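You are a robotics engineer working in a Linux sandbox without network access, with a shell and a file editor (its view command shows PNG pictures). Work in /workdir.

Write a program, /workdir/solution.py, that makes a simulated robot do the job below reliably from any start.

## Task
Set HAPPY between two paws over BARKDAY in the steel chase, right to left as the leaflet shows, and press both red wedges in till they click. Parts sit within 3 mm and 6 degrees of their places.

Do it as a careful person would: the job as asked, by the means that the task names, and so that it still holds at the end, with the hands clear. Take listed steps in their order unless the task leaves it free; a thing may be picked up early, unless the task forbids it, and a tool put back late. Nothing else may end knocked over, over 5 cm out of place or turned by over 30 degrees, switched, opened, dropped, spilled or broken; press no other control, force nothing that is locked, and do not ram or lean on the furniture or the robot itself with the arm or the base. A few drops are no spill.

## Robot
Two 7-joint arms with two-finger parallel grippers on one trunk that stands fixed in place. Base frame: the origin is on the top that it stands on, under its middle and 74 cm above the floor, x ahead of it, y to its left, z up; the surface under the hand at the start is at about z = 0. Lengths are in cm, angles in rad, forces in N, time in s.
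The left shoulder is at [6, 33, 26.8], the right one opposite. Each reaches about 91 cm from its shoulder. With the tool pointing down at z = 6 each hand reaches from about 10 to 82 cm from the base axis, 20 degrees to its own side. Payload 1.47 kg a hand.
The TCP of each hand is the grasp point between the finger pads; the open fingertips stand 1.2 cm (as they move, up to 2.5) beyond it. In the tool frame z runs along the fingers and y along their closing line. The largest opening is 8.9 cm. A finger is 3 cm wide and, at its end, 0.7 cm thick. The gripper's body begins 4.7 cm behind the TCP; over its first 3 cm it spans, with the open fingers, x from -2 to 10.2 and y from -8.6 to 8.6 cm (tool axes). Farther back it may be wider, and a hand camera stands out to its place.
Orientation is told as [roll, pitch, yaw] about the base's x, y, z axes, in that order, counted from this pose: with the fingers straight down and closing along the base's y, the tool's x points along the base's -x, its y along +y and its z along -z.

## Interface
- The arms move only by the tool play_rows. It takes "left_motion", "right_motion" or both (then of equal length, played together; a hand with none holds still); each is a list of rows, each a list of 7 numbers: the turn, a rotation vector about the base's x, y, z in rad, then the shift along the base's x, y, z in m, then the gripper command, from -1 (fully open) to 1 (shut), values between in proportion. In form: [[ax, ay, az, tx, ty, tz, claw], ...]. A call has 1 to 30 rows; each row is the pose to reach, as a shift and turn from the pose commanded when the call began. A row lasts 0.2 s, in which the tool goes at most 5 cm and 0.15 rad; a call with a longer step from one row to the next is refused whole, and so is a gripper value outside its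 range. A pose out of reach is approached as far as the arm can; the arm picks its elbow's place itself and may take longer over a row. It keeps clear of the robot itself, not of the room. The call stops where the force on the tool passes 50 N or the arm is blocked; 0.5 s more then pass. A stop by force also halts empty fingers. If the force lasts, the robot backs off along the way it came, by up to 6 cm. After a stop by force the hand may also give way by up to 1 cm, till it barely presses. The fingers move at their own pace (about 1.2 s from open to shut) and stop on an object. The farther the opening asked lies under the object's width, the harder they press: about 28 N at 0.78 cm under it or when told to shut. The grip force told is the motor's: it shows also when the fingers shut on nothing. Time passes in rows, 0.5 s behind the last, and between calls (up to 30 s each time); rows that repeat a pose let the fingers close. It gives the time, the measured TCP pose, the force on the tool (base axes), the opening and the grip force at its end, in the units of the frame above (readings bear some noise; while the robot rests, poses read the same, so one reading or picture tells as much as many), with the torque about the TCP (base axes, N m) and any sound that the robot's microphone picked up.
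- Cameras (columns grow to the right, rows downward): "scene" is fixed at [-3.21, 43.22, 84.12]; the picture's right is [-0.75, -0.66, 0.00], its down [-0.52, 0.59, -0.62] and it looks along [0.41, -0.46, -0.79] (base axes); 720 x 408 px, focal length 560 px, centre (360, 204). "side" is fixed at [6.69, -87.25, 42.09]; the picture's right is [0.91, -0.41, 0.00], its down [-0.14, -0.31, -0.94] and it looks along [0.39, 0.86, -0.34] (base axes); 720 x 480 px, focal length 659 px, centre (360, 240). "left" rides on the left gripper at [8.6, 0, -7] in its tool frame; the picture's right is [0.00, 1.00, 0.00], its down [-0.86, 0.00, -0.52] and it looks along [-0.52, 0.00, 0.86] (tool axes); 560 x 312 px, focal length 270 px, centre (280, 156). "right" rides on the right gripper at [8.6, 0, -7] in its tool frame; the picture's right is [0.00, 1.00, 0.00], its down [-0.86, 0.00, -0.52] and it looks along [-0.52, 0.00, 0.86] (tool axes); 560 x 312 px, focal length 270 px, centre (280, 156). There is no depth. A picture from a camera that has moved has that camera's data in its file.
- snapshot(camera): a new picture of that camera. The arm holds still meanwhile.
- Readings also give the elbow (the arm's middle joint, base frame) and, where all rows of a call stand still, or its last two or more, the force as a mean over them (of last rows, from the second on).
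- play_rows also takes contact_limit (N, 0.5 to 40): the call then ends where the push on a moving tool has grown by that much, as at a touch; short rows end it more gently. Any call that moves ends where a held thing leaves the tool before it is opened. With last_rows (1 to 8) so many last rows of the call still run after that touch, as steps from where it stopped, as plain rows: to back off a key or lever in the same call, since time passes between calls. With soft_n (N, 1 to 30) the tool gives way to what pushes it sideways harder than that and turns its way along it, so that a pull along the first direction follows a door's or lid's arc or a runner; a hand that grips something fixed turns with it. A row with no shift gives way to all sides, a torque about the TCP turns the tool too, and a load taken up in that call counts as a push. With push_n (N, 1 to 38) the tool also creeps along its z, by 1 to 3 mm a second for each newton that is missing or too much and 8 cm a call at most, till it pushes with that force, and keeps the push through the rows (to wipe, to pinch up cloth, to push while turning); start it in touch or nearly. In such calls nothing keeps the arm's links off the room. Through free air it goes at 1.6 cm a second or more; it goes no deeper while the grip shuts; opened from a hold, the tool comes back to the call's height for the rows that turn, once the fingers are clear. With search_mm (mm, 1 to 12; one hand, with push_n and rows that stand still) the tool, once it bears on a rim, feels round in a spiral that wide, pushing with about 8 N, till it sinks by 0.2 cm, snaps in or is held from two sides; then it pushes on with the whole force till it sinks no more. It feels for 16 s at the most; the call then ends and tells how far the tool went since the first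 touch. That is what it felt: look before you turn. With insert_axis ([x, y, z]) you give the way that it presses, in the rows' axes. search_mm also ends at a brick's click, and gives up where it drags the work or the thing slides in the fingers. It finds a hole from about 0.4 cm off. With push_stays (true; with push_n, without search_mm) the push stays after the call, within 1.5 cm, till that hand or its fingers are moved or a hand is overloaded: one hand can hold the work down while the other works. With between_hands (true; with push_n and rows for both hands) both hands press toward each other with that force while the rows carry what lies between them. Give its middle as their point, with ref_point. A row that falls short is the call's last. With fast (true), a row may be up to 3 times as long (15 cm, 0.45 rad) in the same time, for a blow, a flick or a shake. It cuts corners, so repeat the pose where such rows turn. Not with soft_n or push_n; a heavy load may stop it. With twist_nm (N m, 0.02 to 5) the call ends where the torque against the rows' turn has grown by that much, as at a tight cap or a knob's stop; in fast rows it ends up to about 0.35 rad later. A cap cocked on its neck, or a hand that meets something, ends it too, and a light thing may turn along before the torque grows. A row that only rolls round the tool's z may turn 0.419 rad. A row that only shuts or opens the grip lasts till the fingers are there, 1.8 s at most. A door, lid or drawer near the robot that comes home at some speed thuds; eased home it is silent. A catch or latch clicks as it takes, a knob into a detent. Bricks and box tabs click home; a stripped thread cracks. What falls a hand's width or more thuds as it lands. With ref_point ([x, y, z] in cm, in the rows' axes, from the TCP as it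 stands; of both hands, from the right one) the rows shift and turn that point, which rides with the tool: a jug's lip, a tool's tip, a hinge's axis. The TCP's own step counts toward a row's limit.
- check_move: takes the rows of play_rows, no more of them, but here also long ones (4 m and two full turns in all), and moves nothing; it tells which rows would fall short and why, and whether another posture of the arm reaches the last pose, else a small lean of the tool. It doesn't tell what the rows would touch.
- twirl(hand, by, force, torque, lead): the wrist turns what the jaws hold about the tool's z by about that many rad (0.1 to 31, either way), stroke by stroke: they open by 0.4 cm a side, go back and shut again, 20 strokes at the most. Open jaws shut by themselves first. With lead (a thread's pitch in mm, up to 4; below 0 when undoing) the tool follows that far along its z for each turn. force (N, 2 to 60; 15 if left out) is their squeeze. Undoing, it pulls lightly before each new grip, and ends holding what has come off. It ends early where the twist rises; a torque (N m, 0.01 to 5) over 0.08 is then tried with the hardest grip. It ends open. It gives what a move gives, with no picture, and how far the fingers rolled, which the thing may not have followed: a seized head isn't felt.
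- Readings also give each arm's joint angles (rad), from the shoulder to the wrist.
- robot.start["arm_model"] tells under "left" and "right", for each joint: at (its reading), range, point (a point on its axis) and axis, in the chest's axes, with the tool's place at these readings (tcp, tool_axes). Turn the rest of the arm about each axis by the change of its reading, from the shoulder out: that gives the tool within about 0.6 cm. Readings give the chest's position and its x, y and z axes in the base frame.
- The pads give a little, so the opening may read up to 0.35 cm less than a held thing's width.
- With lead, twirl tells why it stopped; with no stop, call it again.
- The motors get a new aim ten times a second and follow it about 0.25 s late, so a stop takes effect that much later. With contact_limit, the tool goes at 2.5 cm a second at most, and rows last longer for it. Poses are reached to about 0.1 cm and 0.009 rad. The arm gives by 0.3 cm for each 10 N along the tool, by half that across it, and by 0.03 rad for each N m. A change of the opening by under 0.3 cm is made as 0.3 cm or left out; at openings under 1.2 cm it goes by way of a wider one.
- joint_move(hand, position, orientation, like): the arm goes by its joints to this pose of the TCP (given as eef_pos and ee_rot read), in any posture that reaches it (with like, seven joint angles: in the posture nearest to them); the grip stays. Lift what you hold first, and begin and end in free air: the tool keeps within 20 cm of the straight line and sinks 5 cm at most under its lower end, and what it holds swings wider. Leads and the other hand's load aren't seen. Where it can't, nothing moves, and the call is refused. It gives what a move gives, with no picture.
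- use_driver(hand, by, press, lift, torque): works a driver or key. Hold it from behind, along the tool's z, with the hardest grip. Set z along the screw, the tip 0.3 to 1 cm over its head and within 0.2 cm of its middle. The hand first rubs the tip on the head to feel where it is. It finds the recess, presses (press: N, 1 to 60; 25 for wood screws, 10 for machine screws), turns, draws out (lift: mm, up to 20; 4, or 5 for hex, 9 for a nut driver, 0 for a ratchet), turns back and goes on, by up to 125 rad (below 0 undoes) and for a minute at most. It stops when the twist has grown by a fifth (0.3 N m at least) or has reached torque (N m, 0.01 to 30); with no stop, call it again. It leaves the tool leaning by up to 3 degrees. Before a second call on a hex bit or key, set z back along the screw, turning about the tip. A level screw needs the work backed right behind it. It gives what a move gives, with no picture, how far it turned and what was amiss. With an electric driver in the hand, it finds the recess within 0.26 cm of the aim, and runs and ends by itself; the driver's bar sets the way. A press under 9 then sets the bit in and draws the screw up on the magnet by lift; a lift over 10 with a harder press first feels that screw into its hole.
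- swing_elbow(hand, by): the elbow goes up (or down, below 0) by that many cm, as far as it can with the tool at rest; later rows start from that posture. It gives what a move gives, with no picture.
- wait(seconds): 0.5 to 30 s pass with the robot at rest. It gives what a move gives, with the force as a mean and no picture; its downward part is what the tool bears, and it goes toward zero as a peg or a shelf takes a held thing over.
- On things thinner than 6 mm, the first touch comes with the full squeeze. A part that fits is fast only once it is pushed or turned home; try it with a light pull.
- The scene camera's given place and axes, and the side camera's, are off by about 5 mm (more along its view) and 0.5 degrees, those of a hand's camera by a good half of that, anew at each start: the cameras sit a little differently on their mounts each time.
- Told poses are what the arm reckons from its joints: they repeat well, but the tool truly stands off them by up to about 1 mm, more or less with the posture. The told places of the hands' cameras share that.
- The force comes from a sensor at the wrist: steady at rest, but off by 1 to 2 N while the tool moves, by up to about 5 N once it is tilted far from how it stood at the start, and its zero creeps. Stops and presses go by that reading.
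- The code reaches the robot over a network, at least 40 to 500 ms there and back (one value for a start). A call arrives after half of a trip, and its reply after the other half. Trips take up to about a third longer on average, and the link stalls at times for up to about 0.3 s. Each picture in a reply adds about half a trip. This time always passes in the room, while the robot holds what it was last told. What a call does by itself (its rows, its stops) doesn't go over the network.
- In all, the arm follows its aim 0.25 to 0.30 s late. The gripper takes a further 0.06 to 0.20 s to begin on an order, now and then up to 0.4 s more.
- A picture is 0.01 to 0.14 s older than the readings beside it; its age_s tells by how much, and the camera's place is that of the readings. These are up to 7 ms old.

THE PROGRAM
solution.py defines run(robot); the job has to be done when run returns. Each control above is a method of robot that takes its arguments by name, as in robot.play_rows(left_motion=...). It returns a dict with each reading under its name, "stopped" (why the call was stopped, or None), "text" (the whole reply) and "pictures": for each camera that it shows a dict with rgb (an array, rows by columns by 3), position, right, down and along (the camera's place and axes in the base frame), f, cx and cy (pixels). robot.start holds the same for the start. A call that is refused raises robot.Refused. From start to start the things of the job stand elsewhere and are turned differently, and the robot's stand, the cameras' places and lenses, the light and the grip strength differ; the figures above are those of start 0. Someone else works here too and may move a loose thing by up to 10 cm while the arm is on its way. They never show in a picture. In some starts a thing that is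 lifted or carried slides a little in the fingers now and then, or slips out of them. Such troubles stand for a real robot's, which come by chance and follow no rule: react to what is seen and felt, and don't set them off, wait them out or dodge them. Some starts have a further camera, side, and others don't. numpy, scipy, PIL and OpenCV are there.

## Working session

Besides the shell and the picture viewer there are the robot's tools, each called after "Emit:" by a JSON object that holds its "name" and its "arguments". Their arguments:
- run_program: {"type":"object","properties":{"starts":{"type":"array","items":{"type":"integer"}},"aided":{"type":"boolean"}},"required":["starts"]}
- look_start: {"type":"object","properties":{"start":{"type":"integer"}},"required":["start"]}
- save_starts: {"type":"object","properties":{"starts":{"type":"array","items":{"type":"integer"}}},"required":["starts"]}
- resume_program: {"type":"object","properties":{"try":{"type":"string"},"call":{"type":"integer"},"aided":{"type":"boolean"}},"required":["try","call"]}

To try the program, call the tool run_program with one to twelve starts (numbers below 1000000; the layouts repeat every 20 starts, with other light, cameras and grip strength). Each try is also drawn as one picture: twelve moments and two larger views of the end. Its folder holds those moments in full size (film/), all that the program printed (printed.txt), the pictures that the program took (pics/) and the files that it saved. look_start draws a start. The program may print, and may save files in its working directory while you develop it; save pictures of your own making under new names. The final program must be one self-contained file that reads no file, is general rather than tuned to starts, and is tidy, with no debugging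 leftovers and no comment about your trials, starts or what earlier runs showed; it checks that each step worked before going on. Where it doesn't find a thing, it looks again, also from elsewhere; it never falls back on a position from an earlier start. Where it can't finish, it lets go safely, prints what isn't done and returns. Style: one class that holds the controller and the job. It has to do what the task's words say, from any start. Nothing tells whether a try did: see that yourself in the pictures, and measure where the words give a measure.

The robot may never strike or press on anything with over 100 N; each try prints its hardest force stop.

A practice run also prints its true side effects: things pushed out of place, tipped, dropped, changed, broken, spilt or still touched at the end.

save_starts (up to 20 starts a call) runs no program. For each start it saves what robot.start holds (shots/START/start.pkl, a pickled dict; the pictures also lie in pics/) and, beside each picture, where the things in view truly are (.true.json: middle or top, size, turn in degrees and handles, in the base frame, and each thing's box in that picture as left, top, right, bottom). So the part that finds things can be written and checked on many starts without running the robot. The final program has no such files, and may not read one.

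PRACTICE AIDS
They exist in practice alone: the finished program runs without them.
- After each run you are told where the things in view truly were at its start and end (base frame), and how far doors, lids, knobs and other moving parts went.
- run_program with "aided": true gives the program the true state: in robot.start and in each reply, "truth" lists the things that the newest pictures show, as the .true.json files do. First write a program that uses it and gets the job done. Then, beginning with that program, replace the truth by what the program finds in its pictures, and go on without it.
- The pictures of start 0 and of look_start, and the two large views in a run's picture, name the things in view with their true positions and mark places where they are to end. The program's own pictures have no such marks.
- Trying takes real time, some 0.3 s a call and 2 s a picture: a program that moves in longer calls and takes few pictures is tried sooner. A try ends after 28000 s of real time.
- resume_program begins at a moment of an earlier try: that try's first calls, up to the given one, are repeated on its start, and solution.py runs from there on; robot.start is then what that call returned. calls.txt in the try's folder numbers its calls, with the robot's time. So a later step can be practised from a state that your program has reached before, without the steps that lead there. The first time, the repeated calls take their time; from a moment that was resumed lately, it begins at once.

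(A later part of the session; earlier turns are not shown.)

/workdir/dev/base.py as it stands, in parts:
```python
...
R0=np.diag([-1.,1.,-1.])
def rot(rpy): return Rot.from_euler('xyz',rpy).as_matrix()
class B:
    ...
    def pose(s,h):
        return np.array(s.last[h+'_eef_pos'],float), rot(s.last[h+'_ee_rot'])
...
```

View /workdir/tmp/m.png

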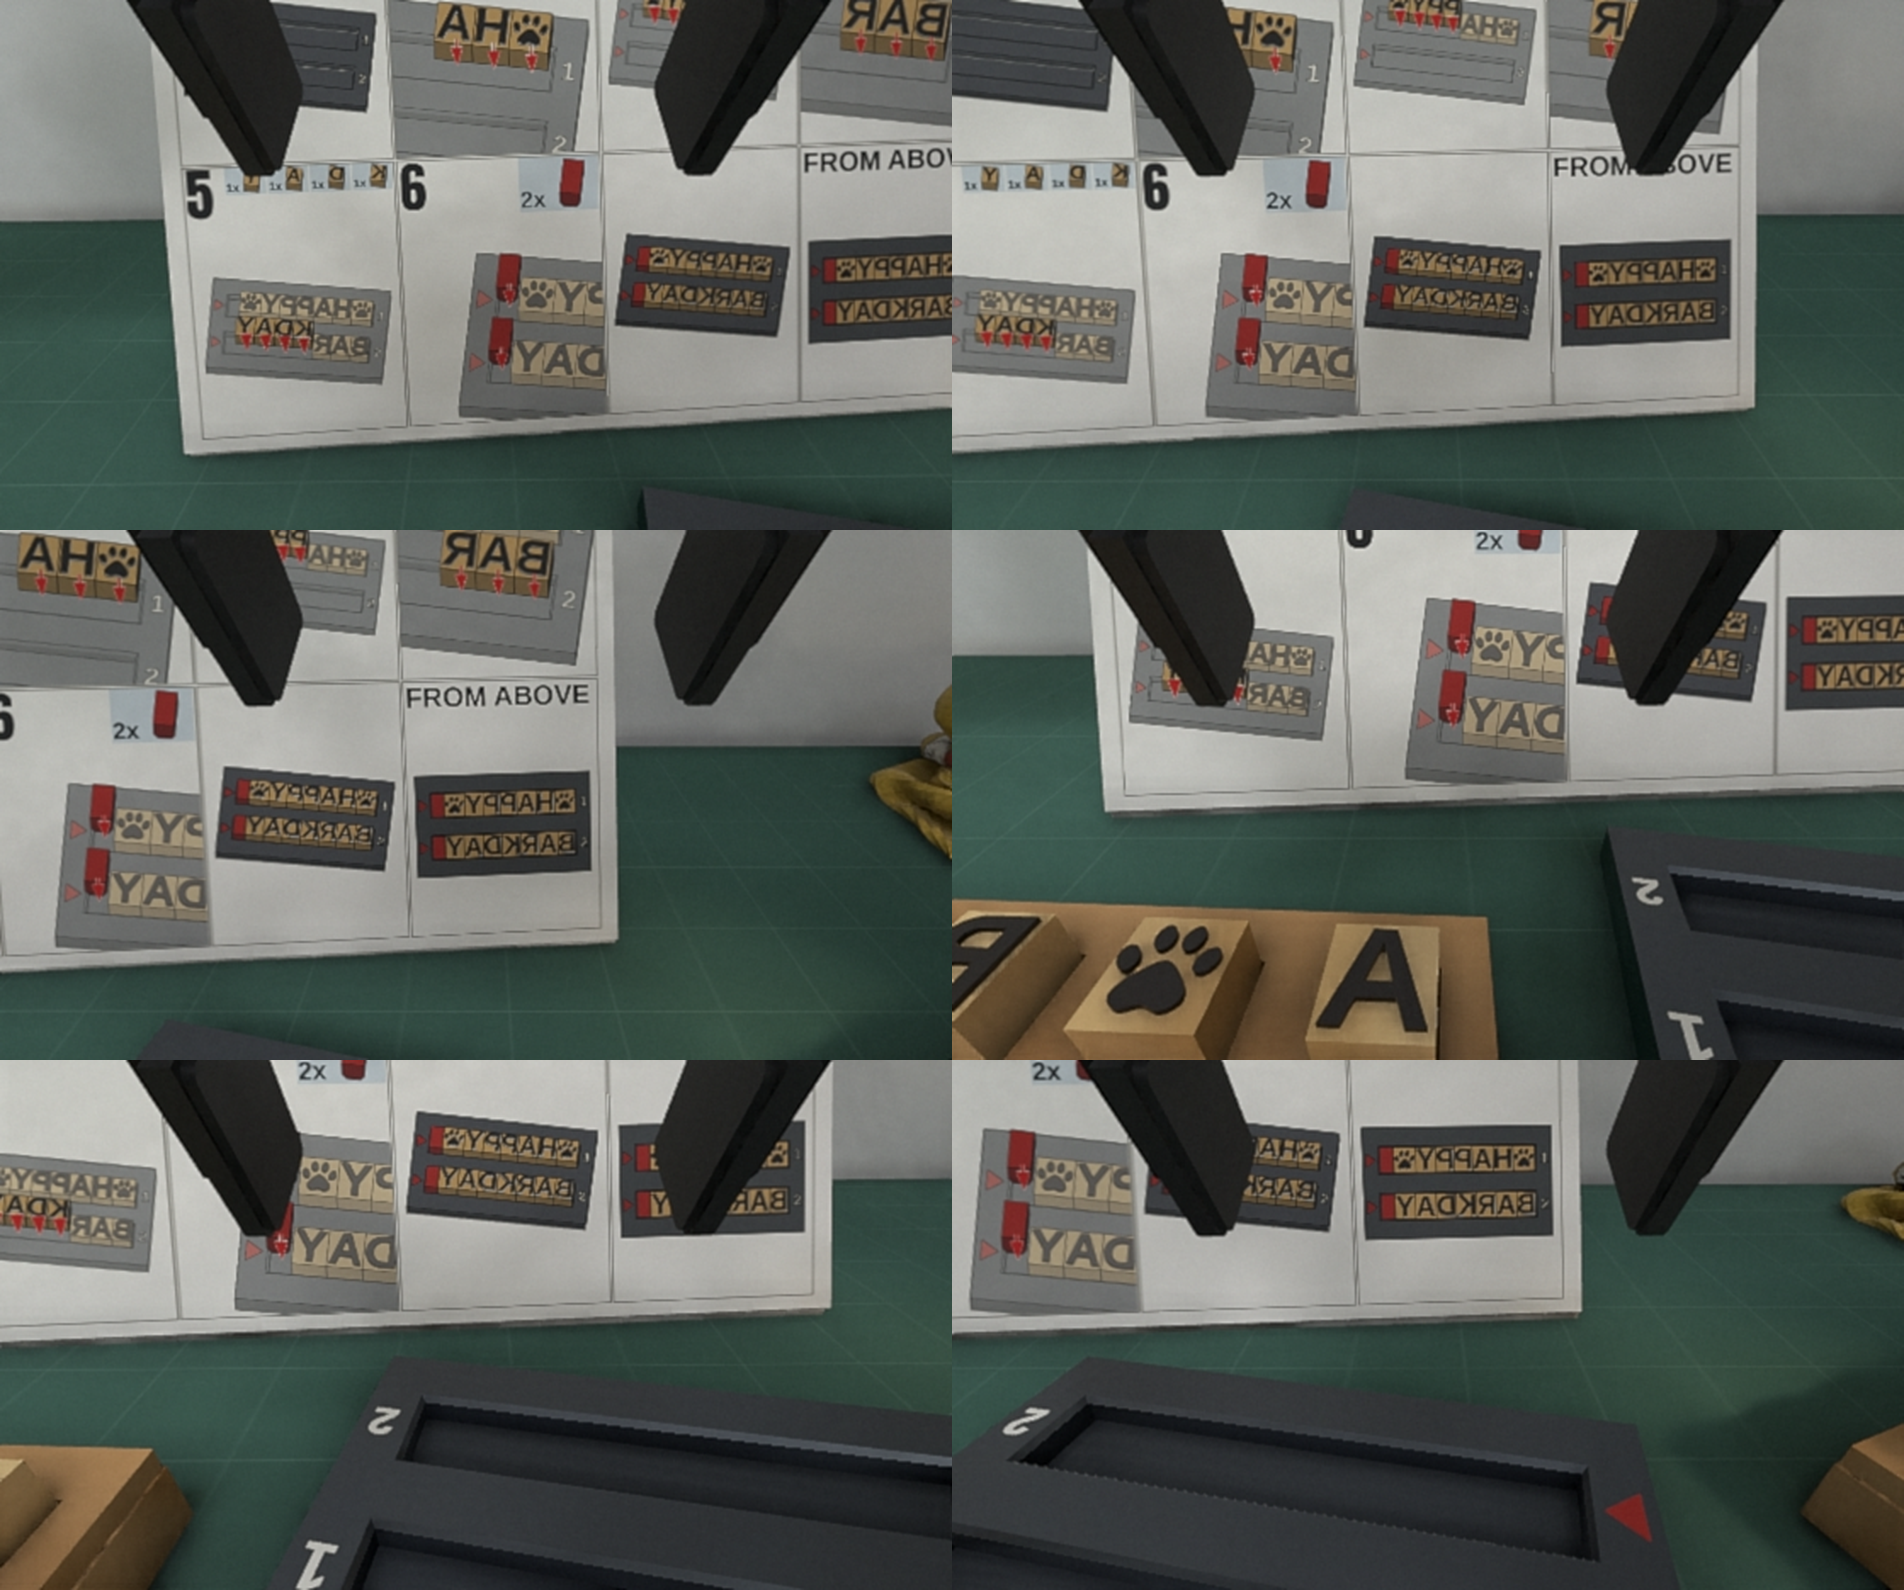

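View /workdir/tmp/m2.png

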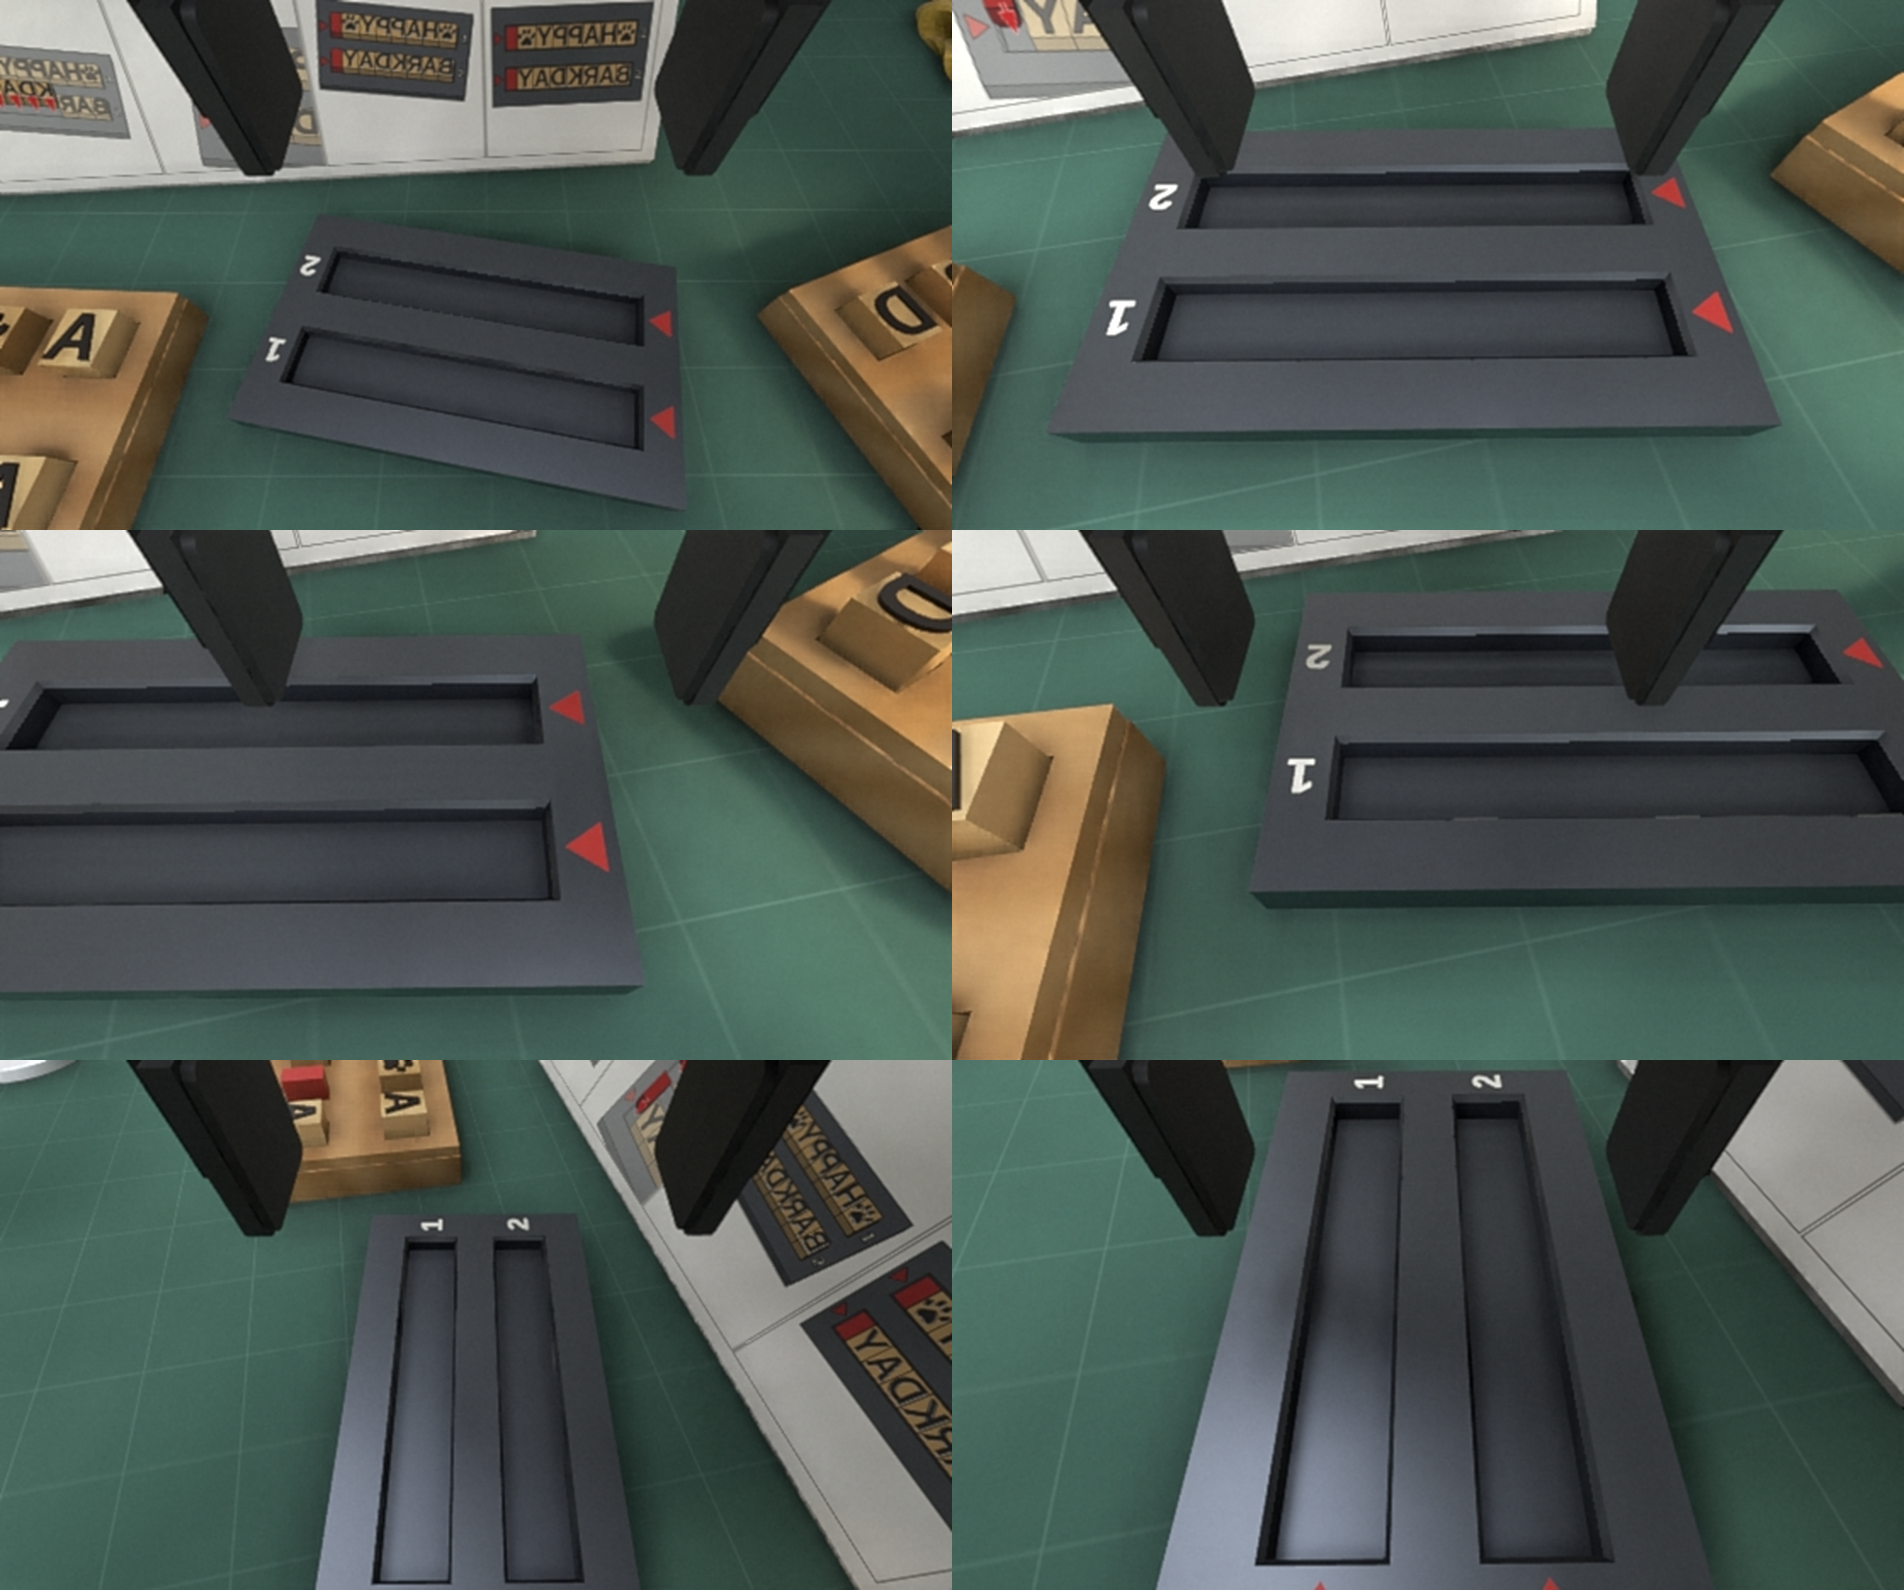

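View /workdir/tmp/m3.png

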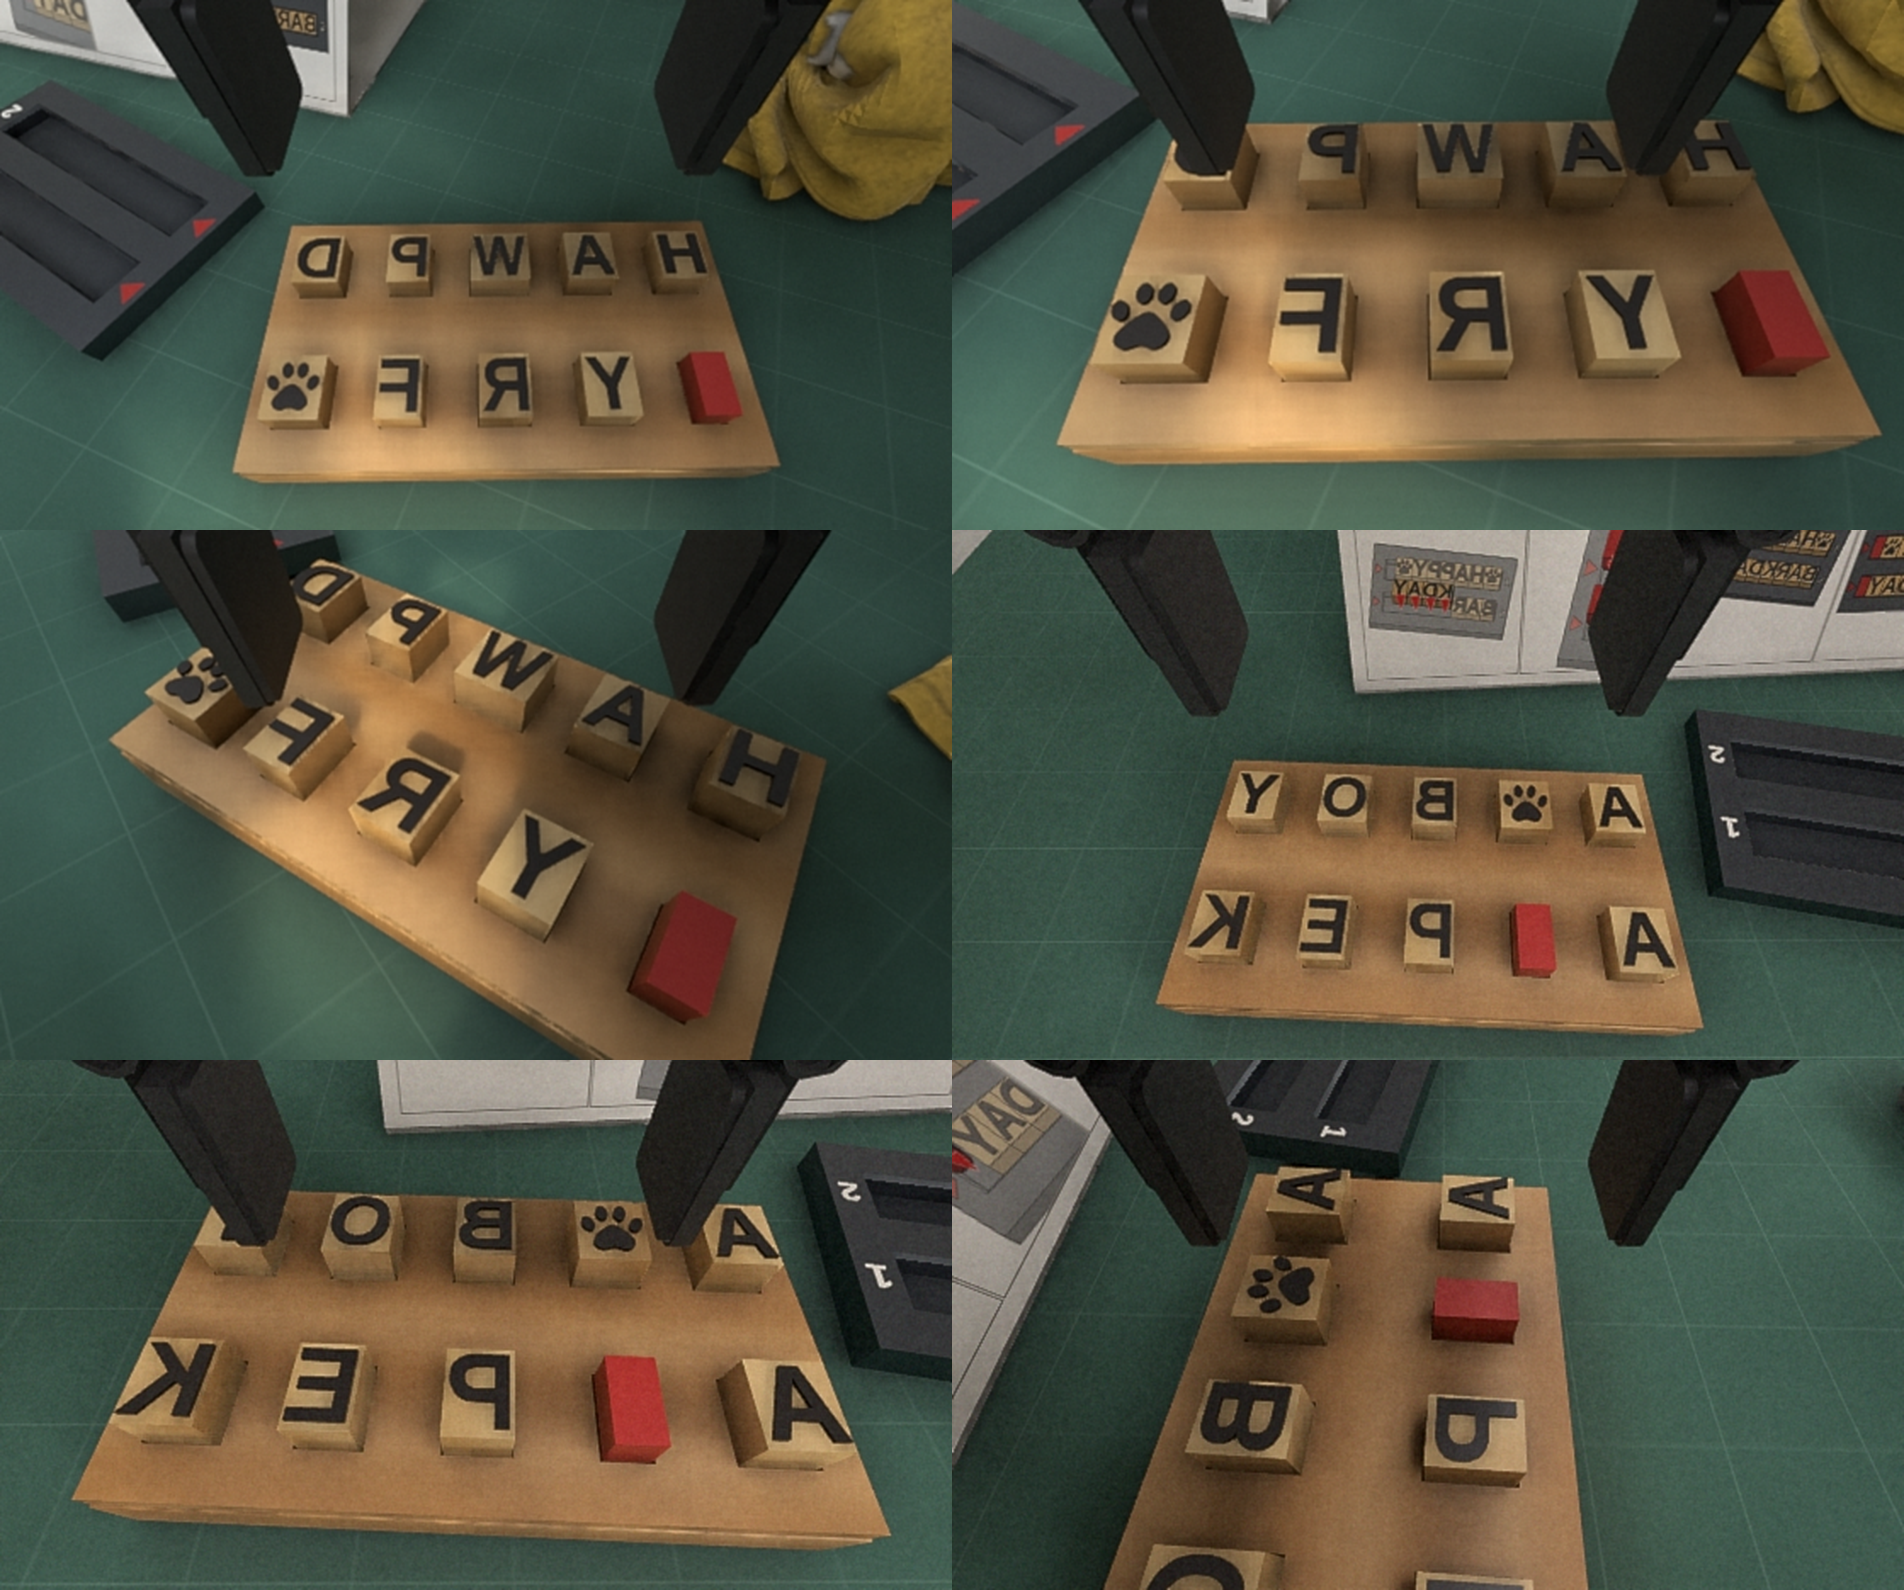

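```bash
cd /workdir; cat > dev/vis.py <<'EOF'
import numpy as np, pickle, cv2
from PIL import Image
def load(f): return pickle.load(open(f,'rb'))
def camof(p):
    R=np.array([p['right'],p['down'],p['along']],float)
    U,_,V=np.linalg.svd(R); return np.array(p['position'],float),U@V,p['f'],p['cx'],p['cy']
def proj(cam,P):
    c,R,f,cx,cy=cam
    q=(P-c)@R.T
    return np.stack([f*q[...,0]/q[...,2]+cx-.5,f*q[...,1]/q[...,2]+cy-.5],-1)
def rect(p,pose,z,xr,yr,ppc,cam=None):
    cam=cam or camof(p)
    xs=np.arange(xr[0],xr[1],1/ppc)+.5/ppc; ys=np.arange(yr[1],yr[0],-1/ppc)-.5/ppc
    X,Y=np.meshgrid(xs,ys); c,s=np.cos(pose[2]),np.sin(pose[2])
    P=np.stack([pose[0]+c*X-s*Y,pose[1]+s*X+c*Y,np.full_like(X,z)],-1)
    uv=proj(cam,P).astype(np.float32)
    return cv2.remap(p['rgb'],uv[...,0],uv[...,1],cv2.INTER_CUBIC)
def grid(im,xr,yr,ppc):
    im=im.copy()
    for x in range(int(np.ceil(xr[0])),int(xr[1])+1):
        u=int((x-xr[0])*ppc)
        for y in range(int(np.ceil(yr[0])),int(yr[1])+1):
            v=int((yr[1]-y)*ppc); cv2.circle(im,(u,v),2 if x and y else 3,(255,255,0) if x and y else (0,255,255),-1)
    return im
EOF
python3 -c "
import sys; sys.path.insert(0,'dev')
from vis import *
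L=[]
for n in ['ch0','ch1','ch2','ch3','ch4','ch5']:
    p=load(f'runs/003_start0/{n}.pkl')['pic']
    im=rect(p,(37.1,-5.5,np.radians(79)),1.7,(-11,11),(-6.5,6.5),42)
    im=(255*np.clip(im/140.,0,1)**.8).astype(np.uint8)
    L.append(grid(im,(-11,11),(-6.5,6.5),42))
Image.fromarray(np.vstack([np.hstack(L[i:i+2]) for i in (0,2,4)])).save('tmp/m.png')
"; sed -n 2p runs/003_start0/printed.txt | cut -c380-900
```

```text
f", 'chest position', 'chest axes', 'truth', 'pictures']) dict_keys([])
```

View /workdir/tmp/m.png

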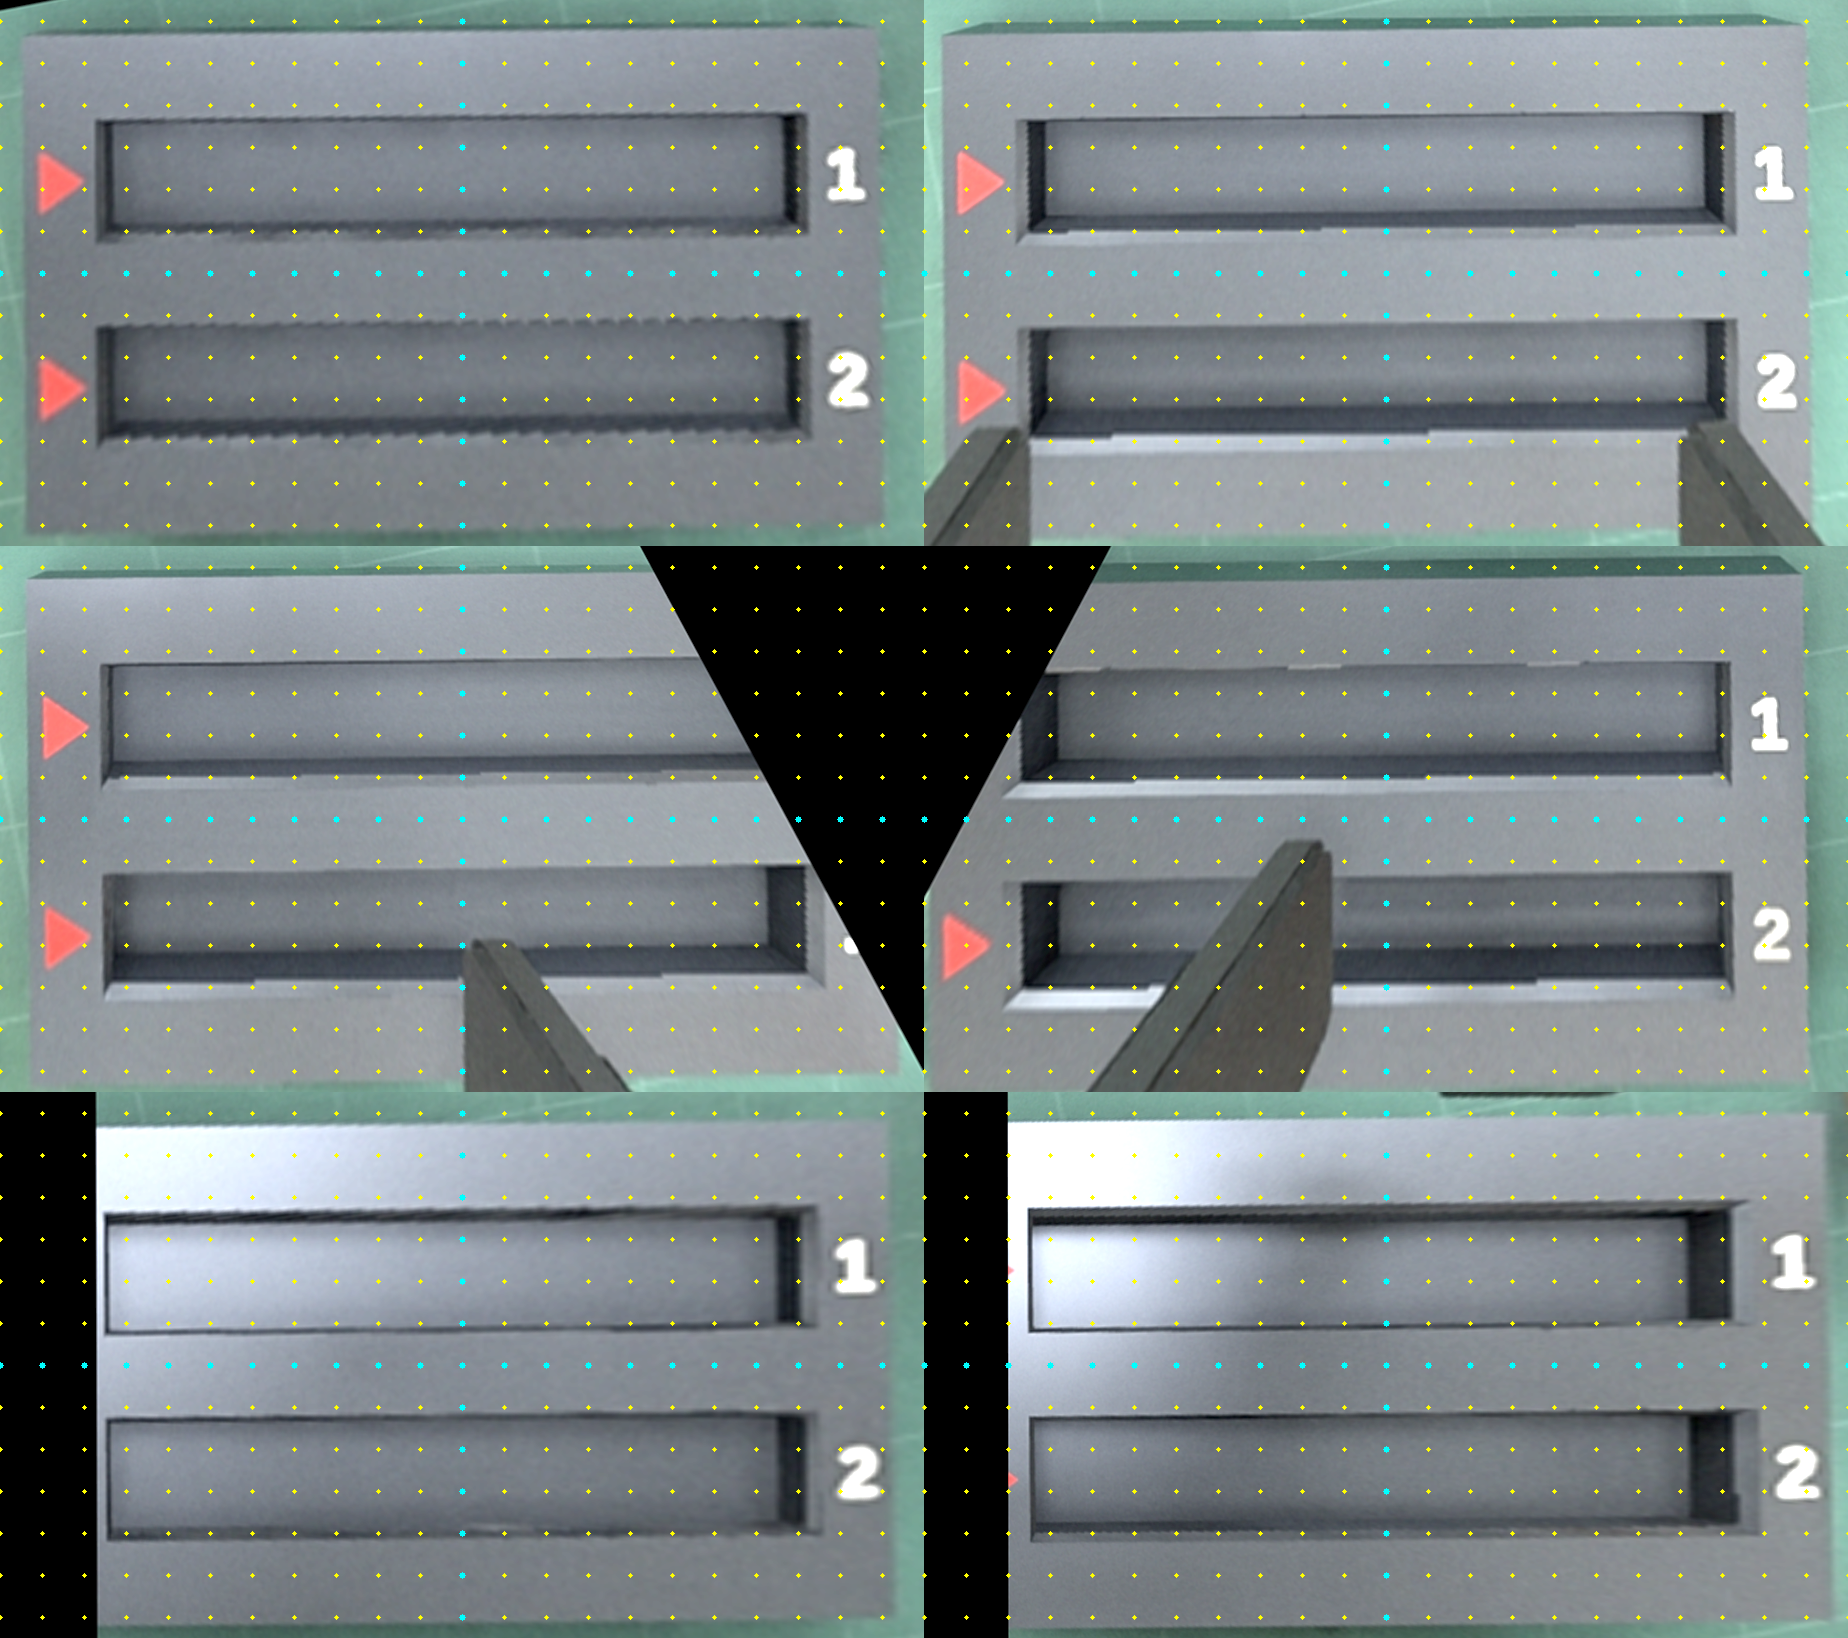

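```bash
cd /workdir; cat > dev/kin.py <<'EOF'
class Kin:
    def __init__(s,start,h):
        m=start['arm_model'][h]
        s.at=np.array(m['at']); s.rng=np.array(m['range']); s.pt=np.array(m['point'])+start['chest position']
        s.ax=np.array(m['axis']); s.ax/=np.linalg.norm(s.ax,axis=1)[:,None]
        s.tcp=np.array(m['tcp'])+start['chest position']; s.R=np.array(m['tool_axes']).T
    def fk(s,q):
        R=np.eye(3); t=np.zeros(3); P=[];A=[]
        for k in range(7):
            P.append(R@s.pt[k]+t); A.append(R@s.ax[k])
            Q=Rot.from_rotvec(s.ax[k]*(q[k]-s.at[k])).as_matrix()
            t=t+R@(s.pt[k]-Q@s.pt[k]); R=R@Q
        return R@s.tcp+t,R@s.R,np.array(P),np.array(A)
    def ik(s,p,R,q0=None):
        Rt=R@R0
        if q0 is None:
            sh=s.pt[0]; az=np.arctan2(p[1]-sh[1],p[0]-sh[0])*s.ax[0][2]
            q0=np.array([az,0,0,2.,0,1.2,0.])
        q=np.array(q0,float)
        for it in range(100):
            pp,RR,P,A=s.fk(q)
            e=np.r_[(p-pp)/30,Rot.from_matrix(Rt@RR.T).as_rotvec(),-q[2]]
            J=np.vstack([np.cross(A,pp-P).T/30,A.T,np.eye(7)[2]])
            d=np.linalg.solve(J.T@J+1e-4*np.eye(7),J.T@e)
            q+=d*min(1,0.3/np.abs(d).max())
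            if np.abs(e).max()<1e-5: break
        q[6]=(q[6]+np.pi)%(2*np.pi)-np.pi
        return q,np.abs(e).max()
EOF
cat dev/base.py dev/kin.py > tmp/t.py; cat >> tmp/t.py <<'EOF'
np.set_printoptions(precision=3,suppress=True,linewidth=160)
st=pickle.load(open('shots/0/start.pkl','rb'))
for h,sg in (('left',1),('right',-1)):
    k=Kin(st,h)
    print(k.fk(st[h+'_joint angles'])[0])
    for p in ([36,33*sg,5],[20,33*sg,5],[20,33*sg,25],[30,0,5],[36,-20*sg,5],[30,-30*sg,5]):
        for yaw in (1.57,-1.57):
            q,e=k.ik(np.array(p,float),rot([0,0,yaw])); print(h,p,yaw,q,round(e,4),k.fk(q)[2][3])
    print(k.fk(np.array([0,0,0,2.,0,1.2,0.]))[2:])
EOF
python3 tmp/t.py
```

```text
[46.2   31.576 26.025]
left [36, 33, 5] 1.57 [-0.    -0.183 -0.     2.849 -0.     0.476 -1.572] 0.0 [ 5.821 32.999 56.577]
left [36, 33, 5] -1.57 [-0.    -0.183  0.     2.849 -0.     0.476  1.572] 0.0 [ 5.823 33.    56.577]
left [20, 33, 5] 1.57 [-0.    -1.393 -0.     3.401  0.     1.134 -1.572] 0.0 [-21.913  32.989  37.153]
left [20, 33, 5] -1.57 [ 0.    -1.393  0.     3.401  0.     1.133  1.572] 0.0 [-21.908  32.999  37.166]
left [20, 33, 25] 1.57 [-0.    -1.321  0.     2.81   0.     1.653 -1.572] 0.0 [-21.096  32.989  39.136]
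left [20, 33, 25] -1.57 [-0.    -1.321 -0.     2.81   0.     1.653  1.572] 0.0 [-21.095  32.999  39.139]
left [30, 0, 5] 1.57 [ 0.942  0.132 -0.     2.474 -0.     0.536 -0.63 ] 0.0 [11.321 25.684 55.17 ]
left [30, 0, 5] -1.57 [ 0.942  0.132  0.     2.474 -0.     0.536  2.514] 0.0 [11.323 25.681 55.169]
left [36, -20, 5] 1.57 [ 1.056  0.675  0.     1.614  0.     0.852 -0.516] 0.0 [17.043 13.493 46.397]
left [36, -20, 5] -1.57 [1.056 0.676 0.    1.614 0.    0.852 2.627] 0.0 [17.044 13.49  46.393]
left [30, -30, 5] 1.57 [ 1.207  0.914  0.     1.193  0.     1.034 -0.365] 0.0 [15.404  8.314 40.533]
left [30, -30, 5] -1.57 [ 1.207  0.915 -0.     1.193  0.     1.034  2.778] 0.0 [15.405  8.311 40.527]
(array([[ 6.   , 33.   , 26.81 ],
       [ 6.   , 33.   , 26.81 ],
       [ 5.998, 33.006, 56.11 ],
       [11.248, 33.   , 56.112],
       [45.618, 32.999, 48.91 ],
       [45.618, 32.999, 48.91 ],
       [52.639, 32.998, 38.781]]), array([[ 0.   ,  0.   , -1.   ],
       [-0.   ,  1.   ,  0.   ],
       [ 0.   , -0.   , -1.   ],
       [ 0.   ,  1.   , -0.   ],
       [-0.909, -0.   ,  0.416],
       [ 0.   ,  1.   ,  0.   ],
       [ 0.058, -0.   ,  0.998]]))
[ 37.413 -11.481  34.843]
right [36, -33, 5] 1.57 [-0.    -0.184  0.     2.849 -0.     0.476  1.571] 0.0 [  5.814 -32.999  56.582]
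right [36, -33, 5] -1.57 [ 0.    -0.183 -0.     2.849 -0.     0.476 -1.572] 0.0 [  5.821 -32.999  56.582]
right [20, -33, 5] 1.57 [-0.001 -1.393  0.     3.401 -0.     1.134  1.571] 0.0 [-21.916 -32.985  37.159]
right [20, -33, 5] -1.57 [ 0.    -1.391 -0.     3.401 -0.     1.133 -1.571] 0.0 [-21.899 -33.007  37.206]
right [20, -33, 25] 1.57 [-0.001 -1.321 -0.     2.81  -0.     1.653  1.571] 0.0 [-21.1   -32.984  39.14 ]
right [20, -33, 25] -1.57 [ 0.    -1.321  0.     2.809 -0.     1.653 -1.571] 0.0 [-21.095 -33.005  39.149]
right [30, 0, 5] 1.57 [ 0.942  0.131  0.     2.474 -0.     0.536  2.513] 0.0 [ 11.317 -25.688  55.177]
right [30, 0, 5] -1.57 [ 0.942  0.132 -0.     2.474 -0.     0.536 -0.63 ] 0.0 [ 11.323 -25.68   55.174]
right [36, 20, 5] 1.57 [ 1.056  0.675  0.     1.614 -0.     0.852  2.627] 0.0 [ 17.041 -13.494  46.407]
right [36, 20, 5] -1.57 [ 1.056  0.675  0.     1.614 -0.     0.852 -0.516] 0.0 [ 17.045 -13.488  46.398]
right [30, 30, 5] 1.57 [ 1.207  0.914 -0.     1.194 -0.     1.034  2.778] 0.0 [15.403 -8.316 40.546]
right [30, 30, 5] -1.57 [ 1.207  0.915  0.     1.193 -0.     1.034 -0.365] 0.0 [15.407 -8.309 40.531]
(array([[  6.   , -33.   ,  26.81 ],
       [  6.   , -33.   ,  26.81 ],
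       [  5.999, -33.   ,  56.118],
       [ 11.251, -32.999,  56.116],
       [ 45.627, -32.994,  48.91 ],
       [ 45.627, -32.994,  48.91 ],
       [ 52.641, -32.993,  38.778]]), array([[ 0.   ,  0.   ,  1.   ],
       [-0.   ,  1.   ,  0.   ],
       [ 0.   ,  0.   ,  1.   ],
       [-0.   ,  1.   , -0.   ],
       [ 0.909,  0.   , -0.416],
       [-0.   ,  1.   ,  0.   ],
       [-0.058,  0.   , -0.998]]))
```

```bash
cd /workdir; cat > dev/truth.py <<'EOF'
import json,glob,numpy as np
def things(i):
    th={}
    for f in sorted(glob.glob(f'/workdir/shots/{i}/pics/*.true.json')):
        for t in json.load(open(f))['things']: th[(t['name'],tuple(t['centre']))]=t
    return list(th.values())
EOF
cat dev/base.py dev/kin.py dev/truth.py > tmp/t.py; cat >> tmp/t.py <<'EOF'
np.set_printoptions(precision=1,suppress=True,linewidth=160)
st=pickle.load(open('shots/0/start.pkl','rb'))
k=Kin(st,'right')
for z in (4,6,10,15,25):
    print(z,[(r,round(k.ik(np.array([6+r,-33,z]),rot([0,0,1.5]))[0][3],2),round(k.ik(np.array([6+r,-33,z]),rot([0,0,1.5]))[1],3)) for r in (12,16,18,20,22,24,26,60,66,68,70)])
for i in range(20):
    T=things(i); ch=[t for t in T if 'chase' in t['name']][0]
    P=[t for t in T if 'chase' not in t['name']]
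    L=np.array([t['centre'][:2] for t in P if t['centre'][1]>ch['centre'][1]]); Rr=np.array([t['centre'][:2] for t in P if t['centre'][1]<ch['centre'][1]])
    d=lambda A,b:(lambda x:np.array([x.min(),x.max()]))(np.linalg.norm(A-b,axis=1))
    print(i,'Ltray: L',d(L,[6,33]),'R',d(L,[6,-33]),' Rtray: R',d(Rr,[6,-33]),'L',d(Rr,[6,33]),'chase',ch['centre'][:2],ch['yaw'],np.array([np.hypot(ch['centre'][0]-6,ch['centre'][1]-33),np.hypot(ch['centre'][0]-6,ch['centre'][1]+33)]))
EOF
python3 tmp/t.py | sed 's/np.float64//g'
```

```text
4 [(12, (3.51), (0.016)), (16, (3.33), (0.0)), (18, (3.26), (0.0)), (20, (3.19), (0.0)), (22, (3.12), (0.0)), (24, (3.05), (0.0)), (26, (2.99), (0.0)), (60, (1.66), (0.0)), (66, (1.3), (0.0)), (68, (1.15), (0.0)), (70, (0.95), (0.0))]
6 [(12, (3.47), (0.0)), (16, (3.31), (0.0)), (18, (3.24), (0.0)), (20, (3.17), (0.0)), (22, (3.11), (0.0)), (24, (3.04), (0.0)), (26, (2.98), (0.0)), (60, (1.66), (0.0)), (66, (1.3), (0.0)), (68, (1.14), (0.0)), (70, (0.94), (0.0))]
10 [(12, (3.32), (0.0)), (16, (3.22), (0.0)), (18, (3.17), (0.0)), (20, (3.12), (0.0)), (22, (3.06), (0.0)), (24, (3.0), (0.0)), (26, (2.94), (0.0)), (60, (1.64), (0.0)), (66, (1.27), (0.0)), (68, (1.11), (0.0)), (70, (0.9), (0.0))]
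15 [(12, (3.15), (0.0)), (16, (3.09), (0.0)), (18, (3.05), (0.0)), (20, (3.01), (0.0)), (22, (2.96), (0.0)), (24, (2.91), (0.0)), (26, (2.85), (0.0)), (60, (1.58), (0.0)), (66, (1.2), (0.0)), (68, (1.03), (0.0)), (70, (0.78), (0.0))]
25 [(12, (2.83), (0.0)), (16, (2.79), (0.0)), (18, (2.76), (0.0)), (20, (2.73), (0.0)), (22, (2.7), (0.0)), (24, (2.66), (0.0)), (26, (2.62), (0.0)), (60, (1.39), (0.0)), (66, (0.92), (0.0)), (68, (0.6), (0.0)), (70, (0.59), (0.051))]
0 Ltray: L [25.2 37.2] R [50.4 68.1]  Rtray: R [26.2 37.6] L [64.5 81.7] chase [37.1, -5.5] 79.0 [49.5 41.5]
1 Ltray: L [23.4 35.3] R [60.2 76.8]  Rtray: R [28.  35.8] L [56.  73.3] chase [34.9, 2.2] -18.0 [42.2 45.5]
2 Ltray: L [29.9 47.6] R [42.1 56. ]  Rtray: R [32.7 41.6] L [77.7 95. ] chase [34.0, -14.4] 173.0 [55.1 33.6]
3 Ltray: L [18.3 27.9] R [52.3 70.1]  Rtray: R [14.9 25. ] L [59.4 76.9] chase [26.9, -3.4] -90.0 [42.  36.2]
4 Ltray: L [15.5 33.3] R [39.9 57. ]  Rtray: R [18.7 29.4] L [69.1 86.8] chase [22.6, -14.7] 93.0 [50.5 24.7]
5 Ltray: L [22.5 37.5] R [43.2 61. ]  Rtray: R [26.6 36.2] L [71.1 88.8] chase [31.9, -13.9] 53.0 [53.6 32.2]
6 Ltray: L [19.1 32.6] R [45.  62.7]  Rtray: R [18.1 29. ] L [62.5 78.8] chase [28.3, -9.4] 158.0 [47.9 32.5]
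7 Ltray: L [14.3 23.7] R [50.9 67.7]  Rtray: R [13.5 25.9] L [53.7 71.4] chase [25.5, -0.6] 149.0 [38.8 37.8]
8 Ltray: L [21.7 29.2] R [51.7 68.8]  Rtray: R [20.9 29.1] L [60.2 77.8] chase [31.2, -3.7] -68.0 [44.5 38.6]
9 Ltray: L [22.5 30.7] R [57.3 75. ]  Rtray: R [27.4 39.5] L [61.5 76.7] chase [37.7, 0.8] -91.0 [45.2 46.3]
10 Ltray: L [23.4 37.6] R [51.9 68.9]  Rtray: R [27.9 35.1] L [59.7 77.5] chase [32.3, -4.6] 144.0 [45.9 38.7]
11 Ltray: L [22.7 39.8] R [44.2 60.5]  Rtray: R [22.6 34.6] L [67.8 85.3] chase [33.0, -12.8] 149.0 [53.2 33.7]
12 Ltray: L [13.8 30.9] R [39.5 57. ]  Rtray: R [12.6 23.4] L [65.1 82.7] chase [20.4, -15.9] -85.0 [51.  22.4]
13 Ltray: L [20.1 37.3] R [36.5 51.2]  Rtray: R [16.7 33.8] L [75.2 91.9] chase [27.8, -20.3] -81.0 [57.6 25.2]
14 Ltray: L [22.3 30.3] R [57.4 75.2]  Rtray: R [23.8 31.4] L [54.6 71.7] chase [30.7, 1.6] 39.0 [40.  42.5]
15 Ltray: L [31.1 38.7] R [46.7 63.8]  Rtray: R [24.3 31.7] L [64.7 82.5] chase [34.9, -9.7] -155.0 [51.6 37.1]
16 Ltray: L [23.7 32.4] R [59.8 77.4]  Rtray: R [25.  32.7] L [56.5 73.7] chase [33.2, -0.3] 24.0 [43.  42.5]
17 Ltray: L [30.8 41.9] R [40.3 57.8]  Rtray: R [25.5 34.6] L [73.9 91.3] chase [31.5, -17.3] -99.0 [56.4 29.9]
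18 Ltray: L [23.3 37.7] R [46.3 63.8]  Rtray: R [21.2 30. ] L [65.6 82.6] chase [30.6, -7.7] 138.0 [47.6 35.3]
19 Ltray: L [18.9 34.9] R [54.7 70.2]  Rtray: R [25.2 35.9] L [59.9 76.7] chase [35.7, -5.5] 174.0 [48.6 40.5]
```

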